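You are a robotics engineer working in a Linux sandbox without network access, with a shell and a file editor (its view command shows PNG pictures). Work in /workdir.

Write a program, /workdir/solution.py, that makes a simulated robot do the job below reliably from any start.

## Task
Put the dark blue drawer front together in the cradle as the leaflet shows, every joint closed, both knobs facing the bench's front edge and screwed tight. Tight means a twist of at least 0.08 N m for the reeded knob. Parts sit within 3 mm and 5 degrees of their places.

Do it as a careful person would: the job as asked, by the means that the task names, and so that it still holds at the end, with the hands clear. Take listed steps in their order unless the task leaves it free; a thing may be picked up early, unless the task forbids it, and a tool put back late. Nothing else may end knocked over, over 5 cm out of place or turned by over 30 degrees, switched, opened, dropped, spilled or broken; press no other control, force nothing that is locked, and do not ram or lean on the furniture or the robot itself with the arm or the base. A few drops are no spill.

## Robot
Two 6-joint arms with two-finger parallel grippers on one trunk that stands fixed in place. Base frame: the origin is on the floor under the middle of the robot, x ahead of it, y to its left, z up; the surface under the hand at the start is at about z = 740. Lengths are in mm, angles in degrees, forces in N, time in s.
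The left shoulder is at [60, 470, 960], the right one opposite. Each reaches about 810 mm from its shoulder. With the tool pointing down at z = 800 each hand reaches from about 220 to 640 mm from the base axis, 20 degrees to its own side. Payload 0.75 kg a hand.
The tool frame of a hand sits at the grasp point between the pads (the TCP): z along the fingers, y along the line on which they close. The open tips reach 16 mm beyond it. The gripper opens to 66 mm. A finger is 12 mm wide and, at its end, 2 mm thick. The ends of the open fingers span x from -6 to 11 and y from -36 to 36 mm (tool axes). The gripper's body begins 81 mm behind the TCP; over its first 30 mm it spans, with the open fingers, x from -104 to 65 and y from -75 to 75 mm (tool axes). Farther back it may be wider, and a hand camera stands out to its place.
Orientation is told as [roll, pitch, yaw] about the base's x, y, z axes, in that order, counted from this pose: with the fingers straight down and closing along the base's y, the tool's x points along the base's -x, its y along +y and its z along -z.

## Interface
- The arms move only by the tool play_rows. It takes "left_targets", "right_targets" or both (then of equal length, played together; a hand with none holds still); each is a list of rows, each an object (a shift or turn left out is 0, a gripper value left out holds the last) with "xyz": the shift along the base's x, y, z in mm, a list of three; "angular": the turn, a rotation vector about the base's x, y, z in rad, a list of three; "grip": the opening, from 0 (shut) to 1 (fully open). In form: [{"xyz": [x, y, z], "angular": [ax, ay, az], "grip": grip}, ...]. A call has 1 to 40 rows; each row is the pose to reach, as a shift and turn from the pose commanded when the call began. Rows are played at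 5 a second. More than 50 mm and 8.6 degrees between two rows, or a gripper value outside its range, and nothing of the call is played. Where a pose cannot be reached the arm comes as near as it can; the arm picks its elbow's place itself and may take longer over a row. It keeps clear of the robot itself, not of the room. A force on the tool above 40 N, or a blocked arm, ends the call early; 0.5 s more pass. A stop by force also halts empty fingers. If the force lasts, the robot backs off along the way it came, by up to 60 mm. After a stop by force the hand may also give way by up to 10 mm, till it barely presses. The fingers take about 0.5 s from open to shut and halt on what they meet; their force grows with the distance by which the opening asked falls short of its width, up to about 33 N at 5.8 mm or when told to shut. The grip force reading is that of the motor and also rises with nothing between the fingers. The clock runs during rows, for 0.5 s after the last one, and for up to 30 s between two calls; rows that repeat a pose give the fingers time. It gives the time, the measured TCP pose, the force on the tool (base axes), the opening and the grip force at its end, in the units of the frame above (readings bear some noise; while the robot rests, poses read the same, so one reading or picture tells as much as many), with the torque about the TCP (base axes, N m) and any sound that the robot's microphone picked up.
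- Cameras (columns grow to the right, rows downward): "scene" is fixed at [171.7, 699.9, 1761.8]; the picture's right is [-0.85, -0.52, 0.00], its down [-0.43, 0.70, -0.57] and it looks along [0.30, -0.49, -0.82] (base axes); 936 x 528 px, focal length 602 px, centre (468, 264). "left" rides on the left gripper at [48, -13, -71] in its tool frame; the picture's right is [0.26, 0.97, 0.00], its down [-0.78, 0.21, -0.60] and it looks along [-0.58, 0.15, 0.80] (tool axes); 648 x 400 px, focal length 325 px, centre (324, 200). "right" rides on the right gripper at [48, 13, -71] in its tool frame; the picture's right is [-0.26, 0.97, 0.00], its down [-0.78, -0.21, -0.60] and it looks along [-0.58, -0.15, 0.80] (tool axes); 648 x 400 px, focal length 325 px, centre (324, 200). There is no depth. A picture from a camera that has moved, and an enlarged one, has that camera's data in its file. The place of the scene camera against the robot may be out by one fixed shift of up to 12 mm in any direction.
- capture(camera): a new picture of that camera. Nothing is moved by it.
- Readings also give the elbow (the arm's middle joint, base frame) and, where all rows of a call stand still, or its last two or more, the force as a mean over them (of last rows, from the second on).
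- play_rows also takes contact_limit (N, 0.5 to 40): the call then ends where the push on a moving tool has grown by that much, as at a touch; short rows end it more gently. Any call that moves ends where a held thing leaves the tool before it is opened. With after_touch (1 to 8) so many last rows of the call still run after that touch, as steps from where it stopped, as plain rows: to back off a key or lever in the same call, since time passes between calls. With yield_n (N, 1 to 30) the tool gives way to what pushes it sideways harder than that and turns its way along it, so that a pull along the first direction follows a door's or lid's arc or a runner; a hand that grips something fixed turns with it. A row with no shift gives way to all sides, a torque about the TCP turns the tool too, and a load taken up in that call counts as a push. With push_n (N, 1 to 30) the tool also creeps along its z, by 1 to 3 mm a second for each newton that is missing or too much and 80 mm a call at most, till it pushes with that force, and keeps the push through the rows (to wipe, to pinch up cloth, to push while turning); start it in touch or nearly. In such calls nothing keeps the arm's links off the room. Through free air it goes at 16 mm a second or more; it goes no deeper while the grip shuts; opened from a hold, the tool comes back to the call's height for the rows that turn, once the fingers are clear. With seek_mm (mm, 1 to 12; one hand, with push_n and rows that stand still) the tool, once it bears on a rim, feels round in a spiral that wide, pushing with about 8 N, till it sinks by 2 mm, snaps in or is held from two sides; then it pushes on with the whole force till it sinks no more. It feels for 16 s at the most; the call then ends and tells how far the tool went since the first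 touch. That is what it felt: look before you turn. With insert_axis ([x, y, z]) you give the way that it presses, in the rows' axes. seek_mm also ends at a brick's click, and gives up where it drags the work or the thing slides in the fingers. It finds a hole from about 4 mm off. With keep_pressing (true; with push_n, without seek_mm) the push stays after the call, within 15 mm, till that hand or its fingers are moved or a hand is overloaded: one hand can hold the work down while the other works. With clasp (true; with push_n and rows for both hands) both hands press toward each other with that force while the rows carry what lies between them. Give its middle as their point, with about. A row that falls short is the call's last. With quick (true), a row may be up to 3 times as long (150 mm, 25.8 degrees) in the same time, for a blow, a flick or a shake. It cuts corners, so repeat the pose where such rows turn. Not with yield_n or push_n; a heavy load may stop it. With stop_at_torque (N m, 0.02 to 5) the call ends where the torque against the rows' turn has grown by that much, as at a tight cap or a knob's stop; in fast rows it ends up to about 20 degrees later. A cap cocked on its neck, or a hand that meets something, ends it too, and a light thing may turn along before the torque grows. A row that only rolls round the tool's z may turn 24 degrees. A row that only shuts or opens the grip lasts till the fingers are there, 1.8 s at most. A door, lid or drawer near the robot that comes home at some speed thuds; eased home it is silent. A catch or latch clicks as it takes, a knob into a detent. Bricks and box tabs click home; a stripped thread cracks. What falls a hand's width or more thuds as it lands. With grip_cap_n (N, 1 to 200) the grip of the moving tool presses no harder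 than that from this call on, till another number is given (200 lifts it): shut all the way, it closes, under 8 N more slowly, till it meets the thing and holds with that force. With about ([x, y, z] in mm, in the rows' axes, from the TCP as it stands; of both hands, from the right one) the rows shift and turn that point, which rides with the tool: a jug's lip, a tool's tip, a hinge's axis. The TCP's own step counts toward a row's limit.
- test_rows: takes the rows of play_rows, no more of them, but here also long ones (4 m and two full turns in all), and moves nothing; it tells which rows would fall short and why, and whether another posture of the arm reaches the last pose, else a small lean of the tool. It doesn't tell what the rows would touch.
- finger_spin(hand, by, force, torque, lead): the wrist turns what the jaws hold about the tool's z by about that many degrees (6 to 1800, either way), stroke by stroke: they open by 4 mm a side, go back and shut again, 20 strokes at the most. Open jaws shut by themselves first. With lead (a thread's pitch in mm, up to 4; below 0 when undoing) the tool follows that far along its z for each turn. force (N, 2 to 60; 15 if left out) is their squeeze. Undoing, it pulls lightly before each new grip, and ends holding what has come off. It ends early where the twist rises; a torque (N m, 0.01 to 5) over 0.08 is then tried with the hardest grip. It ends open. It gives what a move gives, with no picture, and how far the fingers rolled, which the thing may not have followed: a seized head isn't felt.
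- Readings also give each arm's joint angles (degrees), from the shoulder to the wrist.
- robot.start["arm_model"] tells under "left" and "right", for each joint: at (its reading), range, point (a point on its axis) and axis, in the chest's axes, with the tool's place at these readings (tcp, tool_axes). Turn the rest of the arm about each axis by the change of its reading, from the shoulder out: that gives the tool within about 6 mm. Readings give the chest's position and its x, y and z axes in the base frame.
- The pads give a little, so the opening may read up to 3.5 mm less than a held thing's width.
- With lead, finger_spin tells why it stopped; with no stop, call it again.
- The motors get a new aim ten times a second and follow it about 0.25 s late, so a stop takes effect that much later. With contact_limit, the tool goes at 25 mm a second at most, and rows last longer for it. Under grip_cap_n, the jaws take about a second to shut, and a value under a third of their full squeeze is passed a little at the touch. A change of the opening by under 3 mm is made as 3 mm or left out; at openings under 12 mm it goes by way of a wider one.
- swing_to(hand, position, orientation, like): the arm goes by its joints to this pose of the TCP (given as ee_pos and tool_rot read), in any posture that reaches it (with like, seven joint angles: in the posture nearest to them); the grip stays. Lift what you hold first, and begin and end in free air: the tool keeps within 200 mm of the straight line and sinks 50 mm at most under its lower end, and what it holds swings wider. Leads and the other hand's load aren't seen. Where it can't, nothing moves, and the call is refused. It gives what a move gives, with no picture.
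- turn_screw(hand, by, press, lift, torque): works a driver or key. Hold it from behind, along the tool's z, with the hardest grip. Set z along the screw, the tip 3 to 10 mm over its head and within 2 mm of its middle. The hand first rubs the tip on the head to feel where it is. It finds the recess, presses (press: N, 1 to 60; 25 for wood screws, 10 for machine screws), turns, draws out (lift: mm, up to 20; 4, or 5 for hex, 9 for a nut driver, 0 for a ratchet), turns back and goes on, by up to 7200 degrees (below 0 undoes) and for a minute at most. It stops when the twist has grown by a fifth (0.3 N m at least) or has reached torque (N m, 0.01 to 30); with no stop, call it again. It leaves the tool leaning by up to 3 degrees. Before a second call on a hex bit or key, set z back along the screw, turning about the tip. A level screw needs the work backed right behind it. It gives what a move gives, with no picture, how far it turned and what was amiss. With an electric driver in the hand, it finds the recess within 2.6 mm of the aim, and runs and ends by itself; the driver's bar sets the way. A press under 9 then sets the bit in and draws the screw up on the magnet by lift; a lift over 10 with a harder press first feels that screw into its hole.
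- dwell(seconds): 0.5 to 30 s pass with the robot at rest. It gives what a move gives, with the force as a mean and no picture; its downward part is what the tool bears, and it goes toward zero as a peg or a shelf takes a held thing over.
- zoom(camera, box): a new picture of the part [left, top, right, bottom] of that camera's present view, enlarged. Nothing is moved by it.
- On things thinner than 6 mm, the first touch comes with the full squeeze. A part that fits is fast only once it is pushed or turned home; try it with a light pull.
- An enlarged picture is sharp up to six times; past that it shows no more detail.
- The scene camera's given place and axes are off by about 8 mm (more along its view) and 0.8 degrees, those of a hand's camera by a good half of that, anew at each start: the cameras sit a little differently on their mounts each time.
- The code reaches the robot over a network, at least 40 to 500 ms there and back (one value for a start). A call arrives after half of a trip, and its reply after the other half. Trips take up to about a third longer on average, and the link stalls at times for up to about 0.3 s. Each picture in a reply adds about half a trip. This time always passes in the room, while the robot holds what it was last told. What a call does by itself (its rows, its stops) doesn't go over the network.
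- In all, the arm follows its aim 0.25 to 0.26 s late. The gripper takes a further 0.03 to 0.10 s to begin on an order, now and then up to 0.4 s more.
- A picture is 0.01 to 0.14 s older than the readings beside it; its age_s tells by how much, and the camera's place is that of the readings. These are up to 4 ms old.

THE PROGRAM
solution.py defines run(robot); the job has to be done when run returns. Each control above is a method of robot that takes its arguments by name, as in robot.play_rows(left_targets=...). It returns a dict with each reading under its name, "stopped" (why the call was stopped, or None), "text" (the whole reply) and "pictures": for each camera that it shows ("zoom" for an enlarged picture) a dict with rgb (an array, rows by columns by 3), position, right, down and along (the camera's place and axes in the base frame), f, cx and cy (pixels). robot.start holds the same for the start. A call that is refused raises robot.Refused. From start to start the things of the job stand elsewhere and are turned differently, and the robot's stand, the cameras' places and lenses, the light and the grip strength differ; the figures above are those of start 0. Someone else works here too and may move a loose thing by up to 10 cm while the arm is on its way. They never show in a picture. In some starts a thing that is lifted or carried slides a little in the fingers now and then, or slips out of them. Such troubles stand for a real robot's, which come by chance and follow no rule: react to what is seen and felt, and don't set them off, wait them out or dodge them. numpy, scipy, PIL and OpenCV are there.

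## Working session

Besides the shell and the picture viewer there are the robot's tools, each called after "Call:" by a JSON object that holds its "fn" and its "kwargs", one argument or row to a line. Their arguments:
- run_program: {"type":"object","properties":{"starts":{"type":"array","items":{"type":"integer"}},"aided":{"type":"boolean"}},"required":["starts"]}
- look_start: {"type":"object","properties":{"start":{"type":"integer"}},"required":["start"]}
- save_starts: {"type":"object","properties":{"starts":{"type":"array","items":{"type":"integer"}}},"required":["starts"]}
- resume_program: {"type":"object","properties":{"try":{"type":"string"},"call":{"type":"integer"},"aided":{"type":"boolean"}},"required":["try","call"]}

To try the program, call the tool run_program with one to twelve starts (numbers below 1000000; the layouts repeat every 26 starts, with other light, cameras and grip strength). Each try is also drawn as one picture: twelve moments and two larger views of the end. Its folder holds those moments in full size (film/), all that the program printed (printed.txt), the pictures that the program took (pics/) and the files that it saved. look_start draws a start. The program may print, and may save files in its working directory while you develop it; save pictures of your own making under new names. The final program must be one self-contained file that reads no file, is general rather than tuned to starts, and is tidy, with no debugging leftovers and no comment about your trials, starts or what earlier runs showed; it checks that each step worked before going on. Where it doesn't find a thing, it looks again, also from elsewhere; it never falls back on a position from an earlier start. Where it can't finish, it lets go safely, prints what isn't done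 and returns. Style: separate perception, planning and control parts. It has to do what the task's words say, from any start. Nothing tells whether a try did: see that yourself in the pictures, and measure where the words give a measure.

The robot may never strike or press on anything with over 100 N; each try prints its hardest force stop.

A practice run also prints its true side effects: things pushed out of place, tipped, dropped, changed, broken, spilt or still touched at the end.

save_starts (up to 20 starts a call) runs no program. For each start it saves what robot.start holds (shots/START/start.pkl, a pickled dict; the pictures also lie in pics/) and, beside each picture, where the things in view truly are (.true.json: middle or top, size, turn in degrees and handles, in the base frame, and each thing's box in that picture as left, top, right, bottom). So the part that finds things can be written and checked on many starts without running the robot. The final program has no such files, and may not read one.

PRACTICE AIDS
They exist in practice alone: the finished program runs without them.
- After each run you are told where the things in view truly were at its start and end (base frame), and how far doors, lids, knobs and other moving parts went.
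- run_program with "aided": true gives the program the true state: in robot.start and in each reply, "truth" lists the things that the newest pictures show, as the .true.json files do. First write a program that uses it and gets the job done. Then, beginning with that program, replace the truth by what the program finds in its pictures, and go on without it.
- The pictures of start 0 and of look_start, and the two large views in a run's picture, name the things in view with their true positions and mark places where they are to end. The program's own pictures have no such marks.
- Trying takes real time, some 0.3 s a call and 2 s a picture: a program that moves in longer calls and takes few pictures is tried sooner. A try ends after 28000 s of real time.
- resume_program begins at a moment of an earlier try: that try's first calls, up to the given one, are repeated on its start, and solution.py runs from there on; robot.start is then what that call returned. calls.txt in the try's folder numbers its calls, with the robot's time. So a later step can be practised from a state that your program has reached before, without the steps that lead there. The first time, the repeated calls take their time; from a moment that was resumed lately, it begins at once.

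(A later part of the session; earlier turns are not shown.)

View /tmp/m.png

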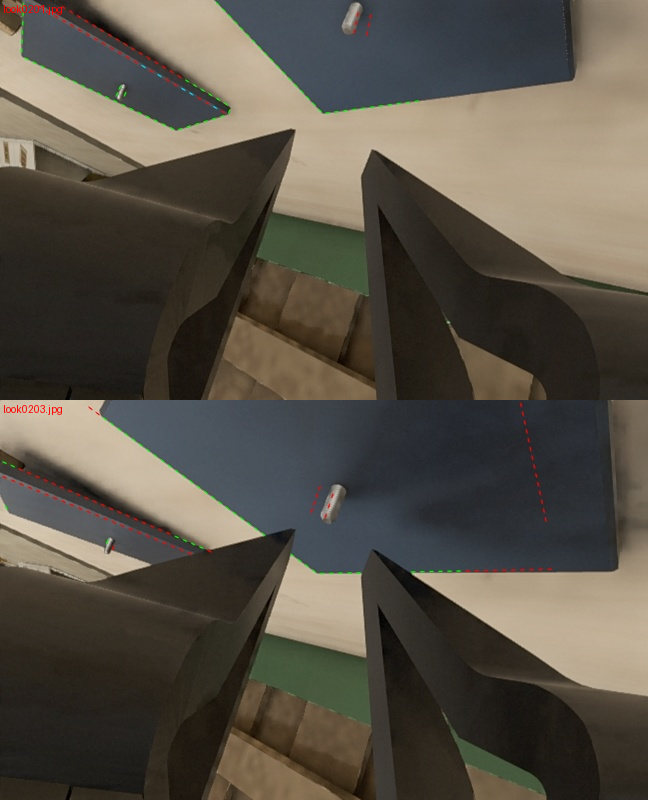

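```bash
cd /workdir && cat dev/f_scene.py
```

```text
# ======================================================================================
# Perception: the scene as it is known
# ======================================================================================


class Thing:
    """A thing of the job. It lies loose, is held by a hand, or is placed in the cradle."""

    def __init__(self, name, family, kind):
        self.name, self.family, self.kind, self.frame = name, family, kind, Frame(name)
        self.holder, self.grasp, self.placed = None, None, False
        self.grooves, self.identified = {}, family in ("cradle", "knob")


class Scene:
    """The things, the arms' true postures and the cameras' true places."""

    NUMBERS = {"rail": 2, "panel": 2, "upright": 3, "cradle": 1, "knob": 2}
    SCENE_CAMERA, HAND_CAMERA = spread(0.8, (10, 10, 16)), spread(0.4, (2.8, 2.8, 4.5))
    PROOF = {"rail": 0.65, "panel": 0.65, "upright": 0.65, "cradle": 0.65, "knob": 0.52}

    def __init__(self, start):
        self.belief, self.things, self.fallen = Belief(), [], set()
        self.names, self.balances = itertools.count(), {}
        self.tools, self.opening, self.q = {}, {}, {}
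        for hand in SIDE:
            self.belief.put(hand, np.zeros(13), ToolFrame.ERRORS)
            self.belief.put(hand + " play", np.zeros(6), ToolFrame.PLAY)
            self.belief.put(hand + " camera", nominal_mount(hand), self.HAND_CAMERA)
            self.tools[hand] = ToolFrame(hand, hand + " play", joint_angles(hand, tool_reading(start, hand)), 0)
        self.belief.put("scene camera", camera_reading(start["pictures"]["scene"]), self.SCENE_CAMERA)

    def read(self, q, opening):
        """Takes in the arms' readings."""
        self.opening = dict(opening)
        for hand, tool in self.tools.items():
            travel = np.abs(q[hand] - tool.q)
            if travel.max() > 0.2 * DEG:
                self.belief.fade(tool.play, np.exp(-travel / (8 * DEG) - travel.max()), ToolFrame.PLAY)
                self.belief.loosen(hand, 0.02 * np.sqrt(min(travel.max(), 1)) * ToolFrame.ERRORS)
            tool.q, tool.torques = q[hand], Posture(hand, q[hand]).weight_torques(*self.load(hand))

    @property
    def cradle(self):
        return next((thing for thing in self.things if thing.kind is CRADLE), None)

    def held(self, hand):
        return next((thing for thing in self.things if thing.holder == hand), None)

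    def load(self, hand):
        thing = self.held(hand)
        return (thing.kind.mass, self.belief.values[thing.name][:3, 3]) if thing else (0.0, np.zeros(3))

    def pose(self, thing):
        return self.belief.pose(thing.frame)

    def tool(self, hand):
        return self.belief.pose(self.tools[hand])

    def camera(self, name):
        return Frame(name + " camera", self.tools.get(name))

    def readings_for(self, hand, tool):
        """The joint readings at which the tool truly has this pose; None if it is out of reach."""
        q = joint_angles(hand, shifted(tool, -self.belief.values[hand][10:]))
        if q is None:
            return None
        return q - self.tools[hand].slack(self.belief.values, Posture(hand, q).weight_torques(*self.load(hand)))

    def loose(self, family=None):
        return [t for t in self.things if not (t.placed or t.holder) and family in (None, t.family)]

    def missing(self):
        return [family for family, number in self.NUMBERS.items()
                if sum(thing.family == family for thing in self.things) < number]

    def add(self, family, kind, T, sigma):
        thing = Thing(f"{family} {next(self.names)}", family, kind)
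        self.belief.put(thing.name, T, sigma)
        self.things.append(thing)
        return thing

    def remove(self, thing):
        """Forgets a thing, and whatever sits on it."""
        for child in [t for t in self.things if t.frame.parent is thing.frame]:
            self.remove(child)
        if thing.holder or thing.placed:
            self.fallen.add(thing.family)
        self.things.remove(thing)
        self.belief.drop(thing.name)

    def turn(self, thing, by):
        """Gives a held thing other axes, in which it looks the same."""
        self.belief.turn(thing.name, by)
        thing.grasp = thing.grasp.turned(inverse(by))

    def attach(self, thing, parent, T, sigma):
        thing.frame.parent = parent
        self.belief.put(thing.name, T, sigma)

    def hold(self, hand, thing, grasp):
        """Notes that a hand has shut on a thing, which squares it and centres it between the pads."""
        T = self.belief.relative(thing.frame, self.tools[hand])[0]
        closing, spot = T[:3, :3] @ grasp.tool[:3, 1], apply(T, grasp.tool[:3, 3])
        if thing.kind is KNOB or grasp.swivels:
            closing, spot = unit(EY - T[1, 0] * T[:3, 0]), apply(T, grasp.tool[0, 3] * EX)
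        square = rotation(cross(closing, EY))
        T = pose(square @ T[:3, :3], square @ (T[:3, 3] - spot) + spot * (1, 0, 1))
        thing.holder, thing.grasp, thing.placed = hand, grasp, False
        self.attach(thing, self.tools[hand], T, spread((1.2, 1.5, 1.2), (1.5, 0.8, 1.5), T[:3, :3].T))

    def let_go(self, thing):
        """Notes that a thing now rests on the bench."""
        thing.holder = thing.grasp = None
        self.attach(thing, None, self.pose(thing), spread(1, 1.2))

    def seat(self, thing, base, offset):
        """Notes that a thing now sits in its joint on another, though perhaps not quite home."""
        thing.holder, thing.grasp, thing.placed = None, None, True
        self.attach(thing, base.frame, offset, spread(0.6, (0.5, 0.7, 2.5)))

    def frame_parts(self):
        """The rail that sits in the cradle, followed by the parts that sit on it."""
        rails = [t for t in self.things if t.placed and t.frame.parent is self.cradle.frame]
        return rails + [t for t in self.things if any(t.frame.parent is rail.frame for rail in rails)]

    def sway(self, touched=True):
        """Notes that the front may have leant over in its cradle, and its parts a little in their joints.

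        Till the top rail is on, it stands up again by itself when it isn't touched.
        """
        def lean(things, degrees, height):
            twist, values = degrees * DEG * np.r_[EY, cross(height * EZ, EY)], self.belief.values
            self.belief.loosen_together({t.name: np.linalg.solve(twists(values[t.name]), twist) for t in things})

        if not self.frame_parts():
            return
        rail, *parts = self.frame_parts()
        closed = any(part.kind is RAIL for part in parts)
        play = 0.25 if closed else 0.6
        lean([rail], 1.2 if touched and not closed else 3.0, PLATE + 10)
        if not closed:
            self.belief.observe(rail.frame, self.cradle.frame, self._flat(rail),
                                spread((200, 1.3 if touched else 0.35, 200), 200))
        for group in [parts] + [[part] for part in parts]:
            lean(group, 0.6 * play, RAIL_HEIGHT / 2 - 5)
        for part in parts:
            self.belief.loosen(part.name, play * spread((0, 0.3, 0.5), (0.6, 0, 0)))
            self.belief.observe(part.frame, rail.frame, self._flat(part),
                                play * spread((200, 1.5, 1.5), (2.5, 200, 200)))

    def _flat(self, part):
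        """The pose of a part of the front on its base, if it lay exactly in the plane of that base."""
        T = self.belief.values[part.name]
        return pose(rotation(cross(T[:3, 0] * T[0, 0], EX)) @ T[:3, :3], T[:3, 3] * (0, 1, 1))

    def _doubt_lean(self, views):
        """Takes a front that seems to lean to stand upright after all, if some views bear that out better."""
        parts, leaning = self.frame_parts(), self.belief.state()
        if parts and abs(self.belief.values[parts[0].name][0, 2]) > 2.5 * DEG:
            found = self.fit(views, self.things).total()[0]
            self.belief.values.update({part.name: self._flat(part) for part in parts})
            if self.fit(views, self.things).total()[0] <= 1.03 * found:
                self.belief.restore(leaning)

    # Views

    def robot_bodies(self, tools):
        bodies = []
        for hand, tool in tools.items():
            posture = Posture(hand, tool.q)
            bodies += [(Fixed(pose(None, side * self.opening[hand] / 2 * EY), tool), shape)
                       for side, shape in FINGERS.items()]
            bodies += [(tool, HAND_BODY), (Fixed(posture.fore_frame), FOREARM_BODY),
                       (Fixed(posture.upper_frame), UPPER_ARM_BODY)]
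        return bodies + [(None, ROBOT_BASE), (None, BENCH_TOP)]

    def view(self, camera, raw, zoomed=False, lasting=False):
        """A view of a new picture. A lasting one stays valid when the arms have moved on."""
        picture = Picture(raw, self.balances.get(camera) if zoomed else None)
        self.balances[camera] = picture.balance
        tools = self.tools
        if lasting:
            tools = {hand: ToolFrame(hand, tool.play, tool.q, tool.torques) for hand, tool in tools.items()}
            if camera in tools:
                tools[camera].play = f"past play {next(self.names)}"
                self.belief.put(tools[camera].play, np.zeros(6), ToolFrame.PLAY)
        return View(picture, Frame(camera + " camera", tools.get(camera)), self.robot_bodies(tools))

    def forget_views(self):
        for name in [name for name in self.belief.values if name.startswith("past play")]:
            self.belief.drop(name)

    def bodies(self):
        return [(thing.frame, thing.kind.shape) for thing in self.things]

    def fit(self, views, things, sweep=True):
        bodies = self.bodies()
        return Fit(self.belief, [view.with_bodies(bodies) for view in views], [t.frame for t in things]).run(sweep)

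    def place_camera(self, hand, views):
        """Finds where a hand's camera truly sits, from the fingers that it sees; False if they don't fit well.

        A fit may take the rim of a finger's hollow for its outline, so that with the starkest outline counts.
        """
        name, results = hand + " camera", []
        views = [view for view in views if view.camera.name == name]
        fingers = [frame for view in views for frame, shape in view.bodies
                   if shape in FINGERS.values() and frame.parent is view.camera.parent]
        for aside, ahead in itertools.product((0, 6 * EX, -6 * EX, 6 * EY, -6 * EY), (0, 10 * EZ, -10 * EZ)):
            self.belief.values[name] = nominal_mount(hand) @ pose(None, aside + ahead)
            for scale in (1.0, 0.3):
                self.belief.put(name, self.belief.values[name], scale * self.HAND_CAMERA)
                fit = Fit(self.belief, views, fingers, 12).run()
                fit.accept()
            self.belief.loosen(name, spread(0.1, 0.3))
            results.append((sum(edges.contrast() for edges in fit.edges), fit.total(), self.belief.state()))
        _, (found, expected), state = max(results, key=lambda result: result[0])
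        self.belief.restore(state)
        return found > 0.75 * expected

    def track(self, views, watched):
        """Takes in some views; returns those of the watched things that they don't show where they should be."""
        self._doubt_lean(views)
        rest = [thing for thing in self.things if thing not in watched]
        fit = self.fit(views, rest)
        found, expected = fit.total()
        if found >= 0.5 * expected:
            fit.accept()
            for thing in [thing for thing in self.loose() if thing in rest]:
                share, count = fit.support(thing.frame)
                if share < 0.25 and 20 < count < found and not self._follow(views, thing):
                    self.remove(thing)
        return [thing for thing in watched if not self._follow(views, thing)]

    def _follow(self, views, thing):
        """Finds a thing again that may have slid a little, slid by more, or been turned."""
        before, usual = self.belief.state(), None
        best = (0.35 if thing.holder else 0.5, None)
        for start, size, handicap, enough in list(self._guesses(thing)):
            if best[0] > enough:
                break
            self.belief.values[thing.name] = before[0][thing.name] @ start
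            self.belief.loosen(thing.name, self._slide_doubt(thing, size))
            fit = self.fit(views, [thing])
            found, expected = fit.counts[thing.frame]
            usual = expected if usual is None else usual
            score = found / max(expected, usual, 1) - handicap * (1 + 30 / (found + 10))
            score -= np.clip(0.003 * (fit.surprise() - 20), 0, 0.12)
            if usual <= 8:
                score = bool(thing.holder or thing.placed) - handicap
            if score > best[0]:
                fit.accept()
                best = (score, self.belief.state())
            self.belief.restore(before)
        self.belief.restore(best[1] or before)
        return bool(best[1])

    def _guesses(self, thing):
        """Where a thing may be: a move in its axes, a doubt, a handicap, and the score that makes it needless."""
        yield np.eye(4), 0.4, 0, 1
        yield np.eye(4), 5, 0.045, 0.93
        if thing.kind is PANEL and not thing.identified and (not thing.holder or thing.grasp.swivels):
            yield pose(rot_x(np.pi / 2)), 5, 0.06, 0.91
        if thing.kind is KNOB and thing in self.loose():
            T = self.pose(thing)
            yield from ((inverse(T) @ there, 4, 0.07 + 0.03 * propped(there), 0.78) for there in tumbled(KNOB, T))
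            return
        pivots = [pose(R) for R in (rot_z(np.pi / 2), np.eye(3), rot_x(np.pi / 2))]
        if thing.holder:
            pivots = [inverse(self.belief.values[thing.name]) @ PAD_SPOT] + pivots[:thing.grasp.swivels]
        angles = (15, -15, 30, -30, 45, -45, 60, -60)
        for angle, pivot in itertools.product(angles if thing.holder else angles[:2], pivots):
            yield pivot @ pose(rot_y(angle * DEG)) @ inverse(pivot), 5, 0.15, 0.6

    def _slide_doubt(self, thing, size):
        if not thing.holder:
            turn, shift = (0.4, 0.4, 1), 1
            if thing.kind is KNOB and not thing.placed:
                turn, shift = (2.5, (1, 1, 0.5)) if propped(self.pose(thing)) else ((0.2, 0.2, 2), (1, 1, 0.2))
            return size * spread(turn, shift, self.pose(thing)[:3, :3].T)
        axes = self.belief.values[thing.name][:3, :3].T
        root = spread((0.3 * size, size, 0.3 * size), (size, 0.2 * size, size), axes)
        rocks = thing.kind is KNOB
        return np.c_[root, spread(size * np.array([2 * thing.grasp.swivels, rocks, rocks]), 0)]

    # Telling parts apart

    @staticmethod
    def narrow_face(thing, side):
        """A narrow long face of a rail or upright: its normal and a grid of points across and along it."""
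        normal, along = (side * EZ, 130 * EY) if thing.family == "rail" else (side * EY, 40 * EZ)
        return normal, 22.5 * normal + np.arange(-8, 9)[:, None, None] * EX + np.linspace(-1, 1, 15)[:, None] * along

    def read_grooves(self, view, thing):
        """Notes for each narrow face that the view shows well whether it has the dark stripe of a groove."""
        T, camera = self.pose(thing), self.belief.pose(view.camera)
        placed = [(self.belief.pose(frame), shape) for frame, shape in self.bodies() + view.bodies]
        for side in (-1, 1):
            normal, points = self.narrow_face(thing, side)
            pixels, depth = view.picture.pixels(camera, apply(T, points))
            lips = pixels[[0, -1]].reshape(-1, 2)
            met = first_hits(camera[:3, 3], view.picture.rays(camera, lips), placed)[0]
            shown = ((np.abs(met - depth[[0, -1]].ravel()) < 2) & view.picture.shows(lips, 2)).reshape(2, -1).all(0)
            sight = apply(inverse(T), camera[:3, 3]) - points[8]
            shown &= np.abs(sight[:, 0]) < 1.6 * sight @ normal
            shown &= np.linalg.norm(pixels[0] - pixels[-1], axis=1) > 11
            if shown.sum() >= 4:
                profile = view.picture.read(pixels[:, shown])[..., 0].mean(1)
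                dip = min(profile[k] / min(profile[1:k].max(), profile[k + 1:-1].max()) for k in range(4, 13))
                thing.grooves.setdefault(side, []).append(dip)

    def grooved(self, thing, side):
        """Whether a narrow face has a groove; None if that isn't known."""
        dip = np.median(thing.grooves.get(side, [0.6]))
        return None if 0.5 < dip < 0.7 else bool(dip < 0.6)

    def identify(self):
        """Settles each rail's and upright's kind and which way round it lies; returns the faces still to be seen."""
        unseen = []
        for thing in self.loose("rail") + self.loose("upright"):
            faces = {side: self.grooved(thing, side) for side in (-1, 1)}
            kinds = [t.kind for t in self.things if t.family == "upright" and t is not thing and t.identified]
            one_groove = thing.family == "rail" or MUNTIN in kinds or False in faces.values()
            if thing.identified:
                continue
            if thing.family == "upright" and (all(faces.values()) or kinds.count(STILE) == 2):
                thing.kind, thing.identified = MUNTIN, True
            elif one_groove and faces[-1] != faces[1]:
                thing.kind, thing.identified = RAIL if thing.family == "rail" else STILE, True
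                if faces[-1] or faces[1] is False:
                    self.belief.turn(thing.name, HALF_TURN_X)
            else:
                unseen += [(thing, side) for side in (-1, 1) if faces[side] is None or faces[-1] is faces[1] is False]
                continue
            return self.identify()
        return unseen

    # Finding things

    def bench_map(self, views):
        sights = []
        for view in views:
            camera = self.belief.pose(view.camera)
            placed = [(self.belief.pose(frame), shape) for frame, shape in view.bodies + self.bodies()
                      if shape is not BENCH_TOP and shape is not CRADLE.shape]
            sights.append((view.picture, camera, silhouette(view.picture, camera, placed)))
        return BenchMap(sights)

    def relax(self, share):
        """Forgets a share of what is known of the cameras and of where things are."""
        for hand in SIDE:
            self.belief.loosen(hand, share * ToolFrame.ERRORS)
        self.belief.loosen("scene camera", share * self.SCENE_CAMERA)
        for thing in self.things:
            if thing.frame.parent is None:
                self.belief.loosen(thing.name, share * self._rest_doubt(thing.family, self.pose(thing), 5, 12))

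    def align(self, view):
        """Corrects a camera's pose by the things known so far; False if it belies them, None if it shows too little."""
        fit = self.fit([view], self.things)
        found, expected = fit.total()
        if found < max(0.65 * expected, 25):
            return None if expected < 40 else False
        fit.accept()
        self.relax(0.1)
        return True

    def survey(self, views):
        """Finds what is missing; returns the views that agree. In an empty scene each camera leads till all do."""
        if self.things:
            self._doubt_lean(views)
            return self._take_in(views, "scene")
        start, results = self.belief.state(), []
        for lead in ("scene", *SIDE):
            self.things = []
            self.belief.restore(start)
            tied = self._take_in(views if lead == "scene" else views[::-1], lead)
            totals = [self.fit([view], self.things, False).total() for view in views]
            agreement = min((found / expected for found, expected in totals if expected > 120), default=0)
            results.append((agreement - 0.03 * len(self.missing()), tied, self.things, self.belief.state()))
            if agreement > 0.85:
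                break
        _, tied, self.things, state = max(results, key=lambda result: result[0])
        self.belief.restore(state)
        return tied

    def _take_in(self, views, lead):
        """Takes in each view once known things tie it to the others, or else on trust, the lead camera's first."""
        tied, rest = [], sorted(views, key=lambda view: view.camera.name != lead + " camera")
        while rest:
            verdicts = {view: self.align(view) for view in rest}
            blank = [view for view in rest if verdicts[view] is None]
            fresh = [view for view in rest if verdicts[view]] or blank[:1 if self.missing() else None]
            if not fresh:
                break
            tied, rest = tied + fresh, [view for view in rest if view not in fresh]
            self._refit(tied)
            self.discover(tied if self.things else fresh)
        self._refit(tied)
        if self.missing():
            self.discover(tied, thorough=True)
            self._refit(tied)
        self._review(tied)
        return tied

    def start_over(self):
        """Forgets the loose things, an empty cradle, and what they have taught about the cameras."""
        for thing in self.loose():
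            self.remove(thing)
        if self.things == [self.cradle]:
            self.remove(self.cradle)
        self.relax(1.0)

    def _review(self, views):
        """Seeks anew each part that the views bear out poorly; it stays as it was unless it then fits better.

        A placed part has to be found elsewhere for that.
        """
        fit = self.fit(views, self.things, False)
        for thing in [thing for thing in self.things if thing.kind is not CRADLE and not thing.holder]:
            share, count = fit.support(thing.frame)
            enough = 0.4 if thing.placed else self.PROOF[thing.family] + 0.25
            if thing in self.things and count > 10 and share < enough:
                things, state, T = list(self.things), self.belief.state(), self.pose(thing)
                self.remove(thing)
                self._refit(views)
                self.discover(views, thorough=thing.placed or thing.family in self.fallen)
                again = self._refit(views)
                shares = [again.support(t.frame)[0] for t in self.loose(thing.family)
                          if t not in things and not (thing.placed and gap(self.pose(t), T)[0] < 15)]
                if max(shares, default=0) < share + 0.05:
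                    self.things = things
                    self.belief.restore(state)

    def _refit(self, views):
        """Fits everything anew to some views, and forgets the loose things that they don't bear out."""
        self.relax(0.5 * bool(self.things))
        fit = self.fit(views, self.things, False)
        wide = Fit(self.belief, fit.views, fit.wanted).reach_out().run(False)
        fit = max(fit, wide, key=lambda fit: fit.total()[0])
        fit.accept()
        for thing in self.loose():
            share, count = fit.support(thing.frame)
            belied = share < self.PROOF[thing.family] + 0.05 and count > 8
            if belied or not self._on_bench(thing.kind, self.pose(thing)):
                self.remove(thing)
        return fit

    def discover(self, views, thorough=False):
        """Looks for all missing things in some views, the large ones first; if thorough, also for tumbled ones."""
        for family in self.missing():
            while family in self.missing():
                best = (self.PROOF[family], None)
                for kind, T, slant in self._candidates(self.bench_map(views), family, thorough):
                    for turn in (0, np.pi / 2) if kind is PANEL else (0,):
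                        tried = self._try(views, family, kind, T @ pose(rot_x(turn)), slant)
                        best = max(best, tried, key=lambda result: result[0])
                    if best[0] > 0.93:
                        break
                if best[1] is None:
                    break
                self._adopt(views[0].camera, family, *best[1:])

    def _candidates(self, bench, family, thorough):
        """Kinds and poses that a missing thing may have, the likeliest first, each with the doubt of its slant."""
        matches = sorted(((score, pattern.kind, T) for pattern in PATTERNS[family]
                          for score, T in bench.match(pattern, 3) if score > pattern.least),
                         key=lambda match: -match[0])
        yield from ((kind, T, 0) for _, kind, T in matches)
        for slant in [1] * (family == "knob" and family in self.fallen) + [5] * (thorough and family != "cradle"):
            yield from ((kind, there, slant) for _, kind, T in matches[:3] for there in tumbled(kind, T)
                        if slant > 1 or not propped(there))

    @staticmethod
    def _rest_doubt(family, T, turn, shift, slant=0):
        tilt, up = np.maximum({"panel": (5, 6), "cradle": (0.02, 0.05)}.get(family, (0.5, 0.5)), slant)
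        return spread((tilt, tilt, turn), (shift, shift, up), T[:3, :3].T)

    def _try(self, views, family, kind, T, slant):
        """How well a thing fits the views when it lies about like this: a score, its kind, pose and doubt."""
        before = self.belief.state()
        self.belief.cov *= 0.02
        turn = 10 if kind is KNOB else 2.5 + slant / 2
        thing = self.add(family, kind, T, self._rest_doubt(family, T, turn, 3.5 + slant / 3, slant))
        fit = self.fit(views, [thing]).run(False)
        fit.accept()
        share, count = fit.support(thing.frame)
        T, doubt = self.pose(thing), np.linalg.cholesky(self.belief.doubt(thing.frame))
        self.things.remove(thing)
        self.belief.restore(before)
        score = share * count / (count + 2) - 0.03 * np.sqrt(slant)
        possible = self._on_bench(kind, T) and (kind is CRADLE or not self._occupied(kind, T))
        return score * possible, kind, T, doubt

    def _adopt(self, camera, family, kind, T, doubt):
        """Takes in a new thing, whose pose is known as that camera sees it."""
        thing = self.add(family, kind, T, self._rest_doubt(family, T, 15, 80))
        thing.placed = kind is CRADLE
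        self.belief.observe(thing.frame, camera, inverse(self.belief.pose(camera)) @ T,
                            np.c_[2 * doubt, spread((3, 3, 0), (0, 0, 30), T[:3, :3].T)])
        self._lay_flat(thing)

    @staticmethod
    def _on_bench(kind, T):
        return apply(T, kind.probes)[:, 0].mean() > BENCH_FRONT - 3

    def _occupied(self, kind, T):
        """Whether a part at this pose would have its core in another one, or reach well into the cradle."""
        def inside(points, thing, blocks, depth):
            points = apply(inverse(self.pose(thing)) @ T, points)
            return any((np.abs(points - centre) < half - depth).all(1).any() for centre, half in blocks)

        core = (kind.probes + kind.blocks[0][0]) / 2
        return any(inside(kind.probes, thing, CRADLE.blocks, 5) if thing.kind is CRADLE
                   else inside(core, thing, thing.kind.blocks[:1], 0) for thing in self.things)

    def _lay_flat(self, thing):
        """Takes a part that lies nearly flat on the bench to lie exactly so."""
        T = self.pose(thing)
        up = np.round(T[2, :3])
        if T[2, :3] @ up > np.cos(1.5 * DEG) and np.abs(up).sum() == 1:
            flat = pose(rotation(cross(T[:3, :3] @ up, EZ)) @ T[:3, :3], T[:3, 3])
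            height = apply(flat, thing.kind.probes)[:, 2].min() - BENCH_Z
            if abs(height) < 2.5:
                self.belief.observe(thing.frame, None, shifted(flat, -height * EZ),
                                    spread((0.2, 0.2, 40), (50, 50, 0.3), T[:3, :3].T))
```

```bash
cd /workdir && cat dev/d_belief.py; cat dev/c_edges.py
```

```text
# ======================================================================================
# Perception: the joint estimate of all poses and of the robot's own errors
# ======================================================================================


def as_root(sigma):
    """A root of a covariance, from standard deviations or as it is given."""
    return np.diag(sigma) if np.ndim(sigma) == 1 else sigma


def spread(turn, shift, axes=np.eye(3)):
    """A root of a pose's covariance, from its deviations (degrees and mm) about and along some axes."""
    root = np.zeros((6, 6))
    root[:3, :3], root[3:, 3:] = axes * np.multiply(turn, DEG), axes * shift
    return root


class Belief:
    """Named values (poses or vectors) with one covariance. A pose varies by a turn and shift in its own axes."""

    def __init__(self):
        self.values, self.slots, self.cov = {}, {}, np.zeros((0, 0))

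    def put(self, name, value, sigma):
        """Sets a value that owes nothing to the others."""
        self.drop(name)
        root = as_root(sigma)
        n, size = len(self.cov), len(root)
        self.values[name], self.slots[name] = value, slice(n, n + size)
        self.cov = np.pad(self.cov, (0, size))
        self.cov[n:, n:] = root @ root.T

    def drop(self, name):
        if name in self.slots:
            gone = self.slots.pop(name)
            size = gone.stop - gone.start
            del self.values[name]
            self.cov = np.delete(np.delete(self.cov, gone, 0), gone, 1)
            self.slots = {key: slice(s.start - size, s.stop - size) if s.start > gone.start else s
                          for key, s in self.slots.items()}

    def loosen(self, name, sigma):
        root = as_root(sigma)
        self.cov[self.slots[name], self.slots[name]] += root @ root.T

    def loosen_together(self, changes):
        """Adds one doubt that changes several named values at once."""
        column = np.zeros(len(self.cov))
        for name, change in changes.items():
            column[self.slots[name]] = change
        self.cov = self.cov + np.outer(column, column)

    def turn(self, name, by):
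        """Gives a pose other axes of its own."""
        slot, change = self.slots[name], twists(inverse(by))
        self.values[name] = self.values[name] @ by
        self.cov[slot, :] = change @ self.cov[slot, :]
        self.cov[:, slot] = self.cov[:, slot] @ change.T

    def fade(self, name, keep, sigma):
        """Keeps only a share of what is known of a vector that is otherwise as uncertain as sigma."""
        slot = self.slots[name]
        self.values[name] = keep * self.values[name]
        self.cov[slot, :] *= keep[:, None]
        self.cov[:, slot] *= keep
        self.loosen(name, sigma * np.sqrt(1 - keep ** 2))

    def varied(self, step):
        values = {}
        for name, value in self.values.items():
            part = step[self.slots[name]]
            values[name] = value + part if value.ndim == 1 else value @ pose(rotation(part[:3]), part[3:])
        return values

    def state(self):
        return dict(self.values), dict(self.slots), self.cov.copy()

    def restore(self, state):
        self.values, self.slots, self.cov = dict(state[0]), dict(state[1]), state[2].copy()

    def locate(self, frame, values=None, known=None):
        """A frame's pose, and its twist for a change of each of the belief's numbers."""
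        known = {} if known is None else known
        if frame not in known:
            if frame is None:
                known[frame] = np.eye(4), np.zeros((6, len(self.cov)))
            else:
                values = values or self.values
                known[frame] = frame.place(values, self.slots, *self.locate(frame.parent, values, known))
        return known[frame]

    def pose(self, frame):
        return self.locate(frame)[0]

    def relative(self, frame, against):
        """A frame's pose in another, and the rates of its turn about and shift along its own axes."""
        (T, J), (base, base_rates) = self.locate(frame), self.locate(against)
        return inverse(base) @ T, np.linalg.solve(twists(T), J - base_rates)

    def doubt(self, frame, against=None):
        """The covariance of a frame's pose in another."""
        rates = self.relative(frame, against)[1]
        return rates @ self.cov @ rates.T

    def observe(self, frame, against, measured, sigma):
        """Takes in a measurement of a frame's pose in another."""
        T, rates = self.relative(frame, against)
        error = inverse(T) @ measured
        gain = self.cov @ rates.T @ np.linalg.inv(rates @ self.cov @ rates.T + as_root(sigma) @ as_root(sigma).T)
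        self.values = self.varied(gain @ np.r_[rotation_vector(error[:3, :3]), error[:3, 3]])
        self.cov = self.cov - gain @ rates @ self.cov
        self.cov = (self.cov + self.cov.T) / 2


class Frame:
    """A frame that stands in its parent (None: the base) at a pose of the belief."""

    def __init__(self, name, parent=None):
        self.name, self.parent = name, parent

    def place(self, values, slots, T, J):
        T, J = T @ values[self.name], J.copy()
        J[:, slots[self.name]] += twists(T)
        return T, J


class Fixed:
    """A frame at a known pose in its parent."""

    def __init__(self, T, parent=None):
        self.T, self.parent = T, parent

    def place(self, values, slots, T, J):
        return T @ self.T, J


class ToolFrame:
    """The true tool frame of an arm at some joint readings.

    The arm's errors are offsets and give of the joints and a shift of the shoulder; `play` names
    the small errors of the joints that change with every move.
    """

    ERRORS = np.r_[np.array([0.9, 0.5, 0.5, 2.6, 0.8, 1.4]) * DEG, np.array([0.05, 0.12, 0.5, 0.4]) * DEG, 3, 3, 3]
    PLAY = np.array([0.06, 0.06, 0.08, 0.14, 0.08, 0.14]) * DEG
    parent = None

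    def __init__(self, hand, play, q, torques):
        self.hand, self.play, self.q, self.torques = hand, play, q, torques

    def slack(self, values, torques):
        """How far the joints truly are from their readings."""
        errors = values[self.hand]
        return errors[:6] + np.r_[0, errors[6:10], 0] * torques + values[self.play]

    def place(self, values, slots, T, J):
        posture = Posture(self.hand, self.q + self.slack(values, self.torques))
        rates, J = posture.twists(), J.copy()
        J[:, slots[self.hand]] = np.c_[rates, (rates * self.torques)[:, 1:5], np.eye(6)[:, 3:]]
        J[:, slots[self.play]] = rates
        return shifted(posture.tool, values[self.hand][10:]), J


class View:
    """A picture with its camera's frame and the (frame, shape) pairs of all that may show in it."""

    def __init__(self, picture, camera, bodies):
        self.picture, self.camera, self.bodies = picture, camera, bodies

    def with_bodies(self, bodies):
        return View(self.picture, self.camera, self.bodies + bodies)


class Fit:
    """Moves the belief till the edges of the wanted frames lie on the edges in the views."""

    INDEPENDENT_POINTS = 30

    def __init__(self, belief, views, wanted, spacing=9):
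        self.belief, self.views, self.wanted, self.spacing = belief, views, wanted, spacing
        self.prior = np.linalg.inv(belief.cov)
        self.root = np.linalg.cholesky(belief.cov)
        self.step = np.zeros(len(belief.cov))
        self.information = self.prior
        self.counts = {frame: np.zeros(2) for frame in wanted}

    def run(self, sweep=True):
        self._sample()
        if sweep and self._sweep([[0, 1, 2]], 50):
            self._sample()
            self._sweep([[k] for k in range(6)], 97)
            self._sample()
        for reach, tolerances in ((8, (4.0, 2.5, 1.5)), (4, (1.2, 0.8, 0.7))):
            if reach == 4:
                self._sample()
            for edges in self.edges:
                edges.search(reach, self.spacing)
            for tolerance in tolerances:
                self._descend(tolerance)
        return self

    def reach_out(self):
        """Draws the belief toward edges that lie far off, as the ends of long things may."""
        for tolerances in ((16, 12), (8, 6)):
            self._sample()
            for edges in self.edges:
                edges.search(tolerances[0] + 6, self.spacing)
            for tolerance in tolerances:
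                self._descend(tolerance)
        return self

    def total(self):
        """The numbers of all strong edge points that were found and that were expected."""
        return sum(self.counts.values(), np.zeros(2))

    def support(self, frame):
        """The share of a frame's expected strong edge points that were found in place, and their number."""
        found, expected = self.counts[frame]
        return found / max(expected, 1), expected

    def surprise(self):
        """The square of how far the fit has moved the belief, in standard deviations."""
        return self.step @ self.prior @ self.step

    def accept(self):
        self.belief.values = self.belief.varied(self.step)
        cov = np.linalg.inv(self.information)
        self.belief.cov = (cov + cov.T) / 2

    def _placed(self):
        values, known = self.belief.varied(self.step), {}
        return lambda frame: self.belief.locate(frame, values, known)

    def _sample(self):
        locate = self._placed()
        self.seen, self.edges = [], []
        for view in self.views:
            wanted = [b for b, (frame, _) in enumerate(view.bodies) if frame in self.wanted]
            placed = [(locate(frame)[0], shape) for frame, shape in view.bodies]
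            edges = Edges(view.picture, locate(view.camera)[0], placed, wanted, self.spacing)
            if len(edges.body):
                self.seen.append(view)
                self.edges.append(edges)

    def _linearise(self, view, edges, locate):
        numbers = np.unique(edges.body)
        camera, camera_rate = locate(view.camera)
        shift, rates = edges.linearise(camera, {b: locate(view.bodies[b][0])[0] for b in numbers})
        return shift, rates, {b: locate(view.bodies[b][0])[1] - camera_rate for b in numbers}

    def _sweep(self, groups, percentile):
        """Tries a grid along each group of the belief's most telling doubts; False if they are too small for that.

        A grid is fine enough for the given percentile of the points.
        """
        locate, movers = self._placed(), []
        for view, edges in zip(self.seen, self.edges):
            _, rates, relative = self._linearise(view, edges, locate)
            mover = np.zeros((len(rates), 2, len(self.step)))
            for b, J in relative.items():
                mover[edges.body == b] = rates[edges.body == b] @ (J @ self.root)
            movers.append(mover)
        if sum(map(len, movers)) < 6:
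            return False
        across = np.vstack([np.einsum("nc,nck->nk", e.normal, m) for e, m in zip(self.edges, movers)])
        modes = np.linalg.svd(across, full_matrices=False)[2][:6]
        moves = np.abs(across @ modes.T)
        sizes = np.maximum(np.percentile(moves, percentile, axis=0), np.sqrt((moves ** 2).mean(0))) + 1e-6
        if sizes.max() < 2:
            return False
        start, best = modes @ np.linalg.solve(self.root, self.step), np.zeros(6)
        for group in groups:
            pitch = max(1.5, (np.prod(np.maximum(6 * sizes[group], 2)) / 2500) ** (1 / len(group)))
            ticks = [np.arange(-int(3 * s / pitch), int(3 * s / pitch) + 1) * pitch / s if k in group else [best[k]]
                     for k, s in enumerate(sizes)]
            grid = np.array(list(itertools.product(*ticks)))
            grid = grid[(grid[:, group] ** 2).sum(1) < 10]
            score = sum(edges.agreement(np.einsum("nck,gk->ngc", mover @ modes.T, grid), 0.8 + pitch * 0.8)
                        for edges, mover in zip(self.edges, movers))
            best = grid[np.argmax(score / len(across) - 0.002 * ((grid + start) ** 2).sum(1))]
        self.step = self.step + self.root @ (best @ modes)
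        return True

    def _descend(self, tolerance):
        locate = self._placed()
        information, pull = self.prior.copy(), -self.prior @ self.step
        self.counts = {frame: np.zeros(2) for frame in self.wanted}
        for view, edges in zip(self.seen, self.edges):
            shift, rates, relative = self._linearise(view, edges, locate)
            rows = np.einsum("nc,nck->nk", edges.normal, rates)
            noise = np.hypot(0.4, edges.blur * edges.picture.f / edges.depth)
            ways, trust = edges.misfit(shift, np.hypot(tolerance, 2 * noise))
            weight = trust / noise ** 2
            for b, J in relative.items():
                own = edges.body == b
                weighted = rows[own].T * weight[own] * min(1, self.INDEPENDENT_POINTS / own.sum())
                information += J.T @ (weighted @ rows[own]) @ J
                pull += J.T @ (weighted @ ways[own])
                self.counts[view.bodies[b][0]] += (trust[own & edges.sure] > 0.2).sum(), (own & edges.sure).sum()
        self.information = information
        self.step = self.step + np.linalg.solve(information, pull)


# ======================================================================================
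# Perception: pictures, and the edges that a model should show in them
# ======================================================================================


class Picture:
    """A picture as brightness, warmth (red less blue) and green, in units of the bench's brightness."""

    def __init__(self, raw, balance=None):
        rgb = raw["rgb"].astype(np.float32)
        sparse = rgb[::4, ::4].reshape(-1, 3)
        level = sparse.mean(1)
        if balance is None:
            light = sparse[(level >= np.percentile(level, 75)) & (sparse.max(1) < 252)]
            balance = np.median(light / light.mean(1, keepdims=True), axis=0) if len(light) else np.ones(3)
        self.balance = balance
        mix = np.array([[1 / 3, 1 / 3, 1 / 3], [1, 0, -1], [-0.5, 1, -0.5]]) / balance
        mix /= max(np.percentile(level, 90), 110)
        self.channels = cv2.GaussianBlur(cv2.transform(rgb, mix.astype(np.float32)), (0, 0), 0.7)
        self.f, self.centre = raw["f"], np.array([raw["cx"], raw["cy"]]) - 0.5
        self.size = np.array(rgb.shape[1::-1])

    def pixels(self, camera, points):
        """Where points appear for a camera pose, and their depths."""
        local = (np.asarray(points) - camera[:3, 3]) @ camera[:3, :3]
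        return self.f * local[..., :2] / np.maximum(local[..., 2:], 1e-3) + self.centre, local[..., 2]

    def rays(self, camera, pixels):
        """The lines of sight through pixels, scaled to a depth of 1."""
        flat = (pixels - self.centre) / self.f
        return np.concatenate([flat, np.ones_like(flat[..., :1])], axis=-1) @ camera[:3, :3].T

    def shows(self, pixels, margin=0):
        return np.all((pixels >= margin) & (pixels <= self.size - 1 - margin), axis=-1)

    def read(self, pixels):
        return cv2.remap(self.channels, pixels.astype(np.float32), None, cv2.INTER_LINEAR,
                         borderMode=cv2.BORDER_REPLICATE)


def first_hits(eye, rays, placed):
    """For rays from the eye: the depth, body number, solid number and material of what each meets first."""
    depth = np.full(len(rays), np.inf)
    body, part, material = np.full((3, len(rays)), -1)
    directions = unit(rays)
    for b, (T, shape) in enumerate(placed):
        origin = (eye - T[:3, 3]) @ T[:3, :3]
        local = None
        for k, solid in enumerate(shape.solids):
            to_centre = T[:3, :3] @ (solid.centre - origin)
            beyond = to_centre @ to_centre - solid.radius ** 2
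            near = np.flatnonzero(directions @ to_centre > (np.sqrt(beyond) if beyond > 0 else -np.inf))
            if not len(near):
                continue
            if local is None:
                local = rays @ T[:3, :3]
            slope = solid.planes[:, :3] @ local[near].T
            slope[slope == 0] = 1e-12
            t = -(solid.planes[:, :3] @ origin + solid.planes[:, 3])[:, None] / slope
            enter = np.where(slope < 0, t, -np.inf).max(0)
            hit = (enter < np.where(slope > 0, t, np.inf).min(0)) & (enter > 0) & (enter < depth[near])
            near = near[hit]
            depth[near], body[near], part[near], material[near] = enter[hit], b, k, solid.material
    return depth, body, part, material


class Edges:
    """Points on the visible edges of some bodies in one picture, and what the picture shows across them."""

    CANDIDATES = 3

    def __init__(self, picture, camera, placed, wanted, spacing):
        self.picture = picture
        rows = np.vstack([np.zeros((0, 12))] + [self._sample(camera, *placed[b], b, spacing) for b in wanted])
        self.local, points, tangents = rows[:, 0:3], rows[:, 3:6], rows[:, 6:9]
        self.body, solid, crease = rows[:, 9].astype(int), rows[:, 10].astype(int), rows[:, 11] > 0
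        self.pixels, self.depth = picture.pixels(camera, points)
        along = unit(picture.pixels(camera, points + 0.1 * tangents)[0] - self.pixels)
        self.normal = np.c_[along[:, 1], -along[:, 0]]
        keep = self._classify(camera, placed, points, solid, crease)
        for name in ("local", "body", "pixels", "depth", "normal", "weights", "blur", "firm", "sure"):
            setattr(self, name, getattr(self, name)[keep])

    def _sample(self, camera, T, shape, number, spacing):
        """Rows of local point, point, tangent, body, solid and crease flag, evenly spaced in the picture."""
        picture = self.picture
        relative = inverse(camera) @ T
        sight = unit(inverse(relative)[:3, 3] - (shape.starts + shape.ends) / 2)
        a, b = (sight * shape.normal_a).sum(1), (sight * shape.normal_b).sum(1)
        shown = np.where((a > b)[:, None], shape.normal_a, shape.normal_b)
        grazing = (np.maximum(a, b) < 0.17) & (np.maximum(a, b) > 0.03)
        mirroring = (np.abs(shown).max(1) > 0.999) & grazing & shape.glossy
        chosen = np.flatnonzero(np.where(shape.is_crease, np.minimum(a, b) > 0.08, (a * b < 0) & ~mirroring))
        flip = np.sign((cross(shape.normal_a + shape.normal_b, shape.ends - shape.starts) * -sight).sum(1))[chosen]
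        start, end = shape.starts[chosen], shape.ends[chosen]
        p, q = apply(relative, start), apply(relative, end)
        low, high = -picture.centre / picture.f, (picture.size - 1 - picture.centre) / picture.f
        walls = np.array([[1, 0, -low[0]], [0, 1, -low[1]], [-1, 0, high[0]], [0, -1, high[1]]])
        dp, dq = p @ walls.T, q @ walls.T
        crossing = dp / np.where(dp == dq, 1e-12, dp - dq)
        t0, t1 = np.where(dp < 0, crossing, 0).max(1), np.where(dq < 0, crossing, 1).min(1)
        inside = (t0 < t1) & ~((dp < 0) & (dq < 0)).any(1)
        p, q = p + t0[:, None] * (q - p), p + t1[:, None] * (q - p)
        zp, zq = np.maximum(p[:, 2], 1e-3), np.maximum(q[:, 2], 1e-3)
        length = picture.f * np.linalg.norm(p[:, :2] / zp[:, None] - q[:, :2] / zq[:, None], axis=1)
        count = np.where(inside, length / spacing + (chosen * 0.618) % 1, 0).astype(int)
        edge = np.repeat(np.arange(len(count)), count)
        s = (np.arange(len(edge)) - np.repeat(np.cumsum(count) - count, count) + 0.5) / count[edge]
        s = s * zp[edge] / (s * zp[edge] + (1 - s) * zq[edge])
        span = (end - start)[edge]
        local = start[edge] + (t0[edge] + s * (t1 - t0)[edge])[:, None] * span
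        tangents = unit(span) @ T[:3, :3].T * np.where(flip[edge] < 0, -1, 1)[:, None]
        return np.c_[local, apply(T, local), tangents, np.full(len(edge), number),
                     shape.owner[chosen][edge], shape.is_crease[chosen][edge]]

    def _classify(self, camera, placed, points, solid, crease):
        """Finds what lies on both sides of each point, and from that the change of colour to expect."""
        n = len(points)
        side = np.vstack([self.pixels - 1.5 * self.normal, self.pixels + 3.0 * self.normal])
        depth, body, part, material = first_hits(camera[:3, 3], self.picture.rays(camera, side), placed)
        own = (body == np.tile(self.body, 2)) & (part == np.tile(solid, 2))
        inner, outer, behind = material[:n], material[n:], depth[n:] - self.depth
        slack = 2 + 8 * self.depth / self.picture.f
        keep = own[:n] & self.picture.shows(self.pixels, 3) & np.where(crease, own[n:], behind > -slack)
        keep &= crease | (inner != outer) | (behind > 5)
        self.weights = CONTRAST[inner, outer]
        self.firm = self.weights.any(1) | (crease & (inner == BRASS))
        keep &= self.firm | np.isin(inner, (PAINT, WOOD))
        self.blur = np.where(self.firm, np.where(inner == BRASS, 0.15, 0.08), np.where(crease, 0.5, 0.3))
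        self.blur[(behind < slack) & ~crease] = 0.4
        dim = (outer == ROBOT) | ((outer == WOOD) & (behind < 45)) | ((inner == ROBOT) & (outer == PAINT))
        self.sure = self.firm & ~dim
        return keep

    def strength(self, change, level):
        """How well changes of colour about some levels (a row of each for each point) agree with those expected."""
        light = level[..., :1] + 0.08
        change = change / light
        change[..., 1:] -= change[..., :1] * level[..., 1:] / light
        expected = np.einsum("nkc,nc->nk", change, self.weights)
        return np.where(self.weights.any(1)[:, None], expected, np.hypot(0.6 * change[..., 0], change[..., 1]))

    def agreement(self, shifts, width):
        """How well all points together lie on edges of some width, for each column of their shifts."""
        places, half = self.pixels[:, None] + shifts, self.normal[:, None] * width
        outer, inner = self.picture.read(places + half), self.picture.read(places - half)
        strength = self.strength(outer - inner, (outer + inner) / 2)
        return np.clip(strength, 0, np.where(self.firm, 0.3, 0.1)[:, None]).sum(0)

    def contrast(self):
        """How much brighter the picture is outside the edges than inside, on average."""
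        return np.diff(self.picture.read(self.pixels[:, None] + [[-3], [3]] * self.normal[:, None])[..., 0]).mean()

    def search(self, reach, spacing):
        """Finds the clearest few edges within reach (pixels) along each point's normal."""
        steps = np.arange(-reach - 4, reach + 5)
        line = self.pixels[:, None] + steps[:, None] * self.normal[:, None]
        along = (self.normal[:, ::-1] * (1, -1))[:, None] * min(spacing / 4, 2.0)
        profile = sum(self.picture.read(line + k * along) for k in (-1, 0, 1)) / 3
        response = self.strength(profile[:, 4:-2] - profile[:, 2:-4], (profile[:, 6:] + profile[:, :-6]) / 2)
        before, here, after = response[:, :-2], response[:, 1:-1], response[:, 2:]
        peak = (here >= before) & (here > after) & (here > 0.04) & self.picture.shows(line[:, 4:-4], 1)
        score = np.where(peak, here, 0)
        best = np.argsort(-score, axis=1)[:, :self.CANDIDATES]
        fraction = 0.5 * (after - before) / np.maximum(2 * here - before - after, 1e-6)
        self.offsets = np.take_along_axis(steps[4:-4] + np.clip(fraction, -0.5, 0.5), best, 1)
        score = np.take_along_axis(score, best, 1)
        self.scores = np.minimum(score / 0.14, 1) * score / np.maximum(score[:, :1], 1e-6)

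    def linearise(self, camera, poses):
        """Each point's shift in the picture since it was sampled, and the twist rates of both its coordinates."""
        points = np.zeros_like(self.local)
        for b in np.unique(self.body):
            points[self.body == b] = apply(poses[b], self.local[self.body == b])
        pixels, depth = self.picture.pixels(camera, points)
        flat = (pixels - self.picture.centre) / self.picture.f
        rate = (camera[:3, :2].T - flat[:, :, None] * camera[:3, 2]) * (self.picture.f / depth)[:, None, None]
        return pixels - self.pixels, np.concatenate([cross(points[:, None], rate), rate], axis=-1)

    def misfit(self, shift, tolerance):
        """The way from each point to its likeliest edge, in pixels, and how far that edge is trusted."""
        ways = self.offsets - (shift * self.normal).sum(1)[:, None]
        trust = self.scores / (1 + (ways / tolerance[:, None]) ** 2) ** 2
        best = trust.argmax(1)[:, None]
        return np.take_along_axis(ways, best, 1)[:, 0], np.take_along_axis(trust, best, 1)[:, 0]
```

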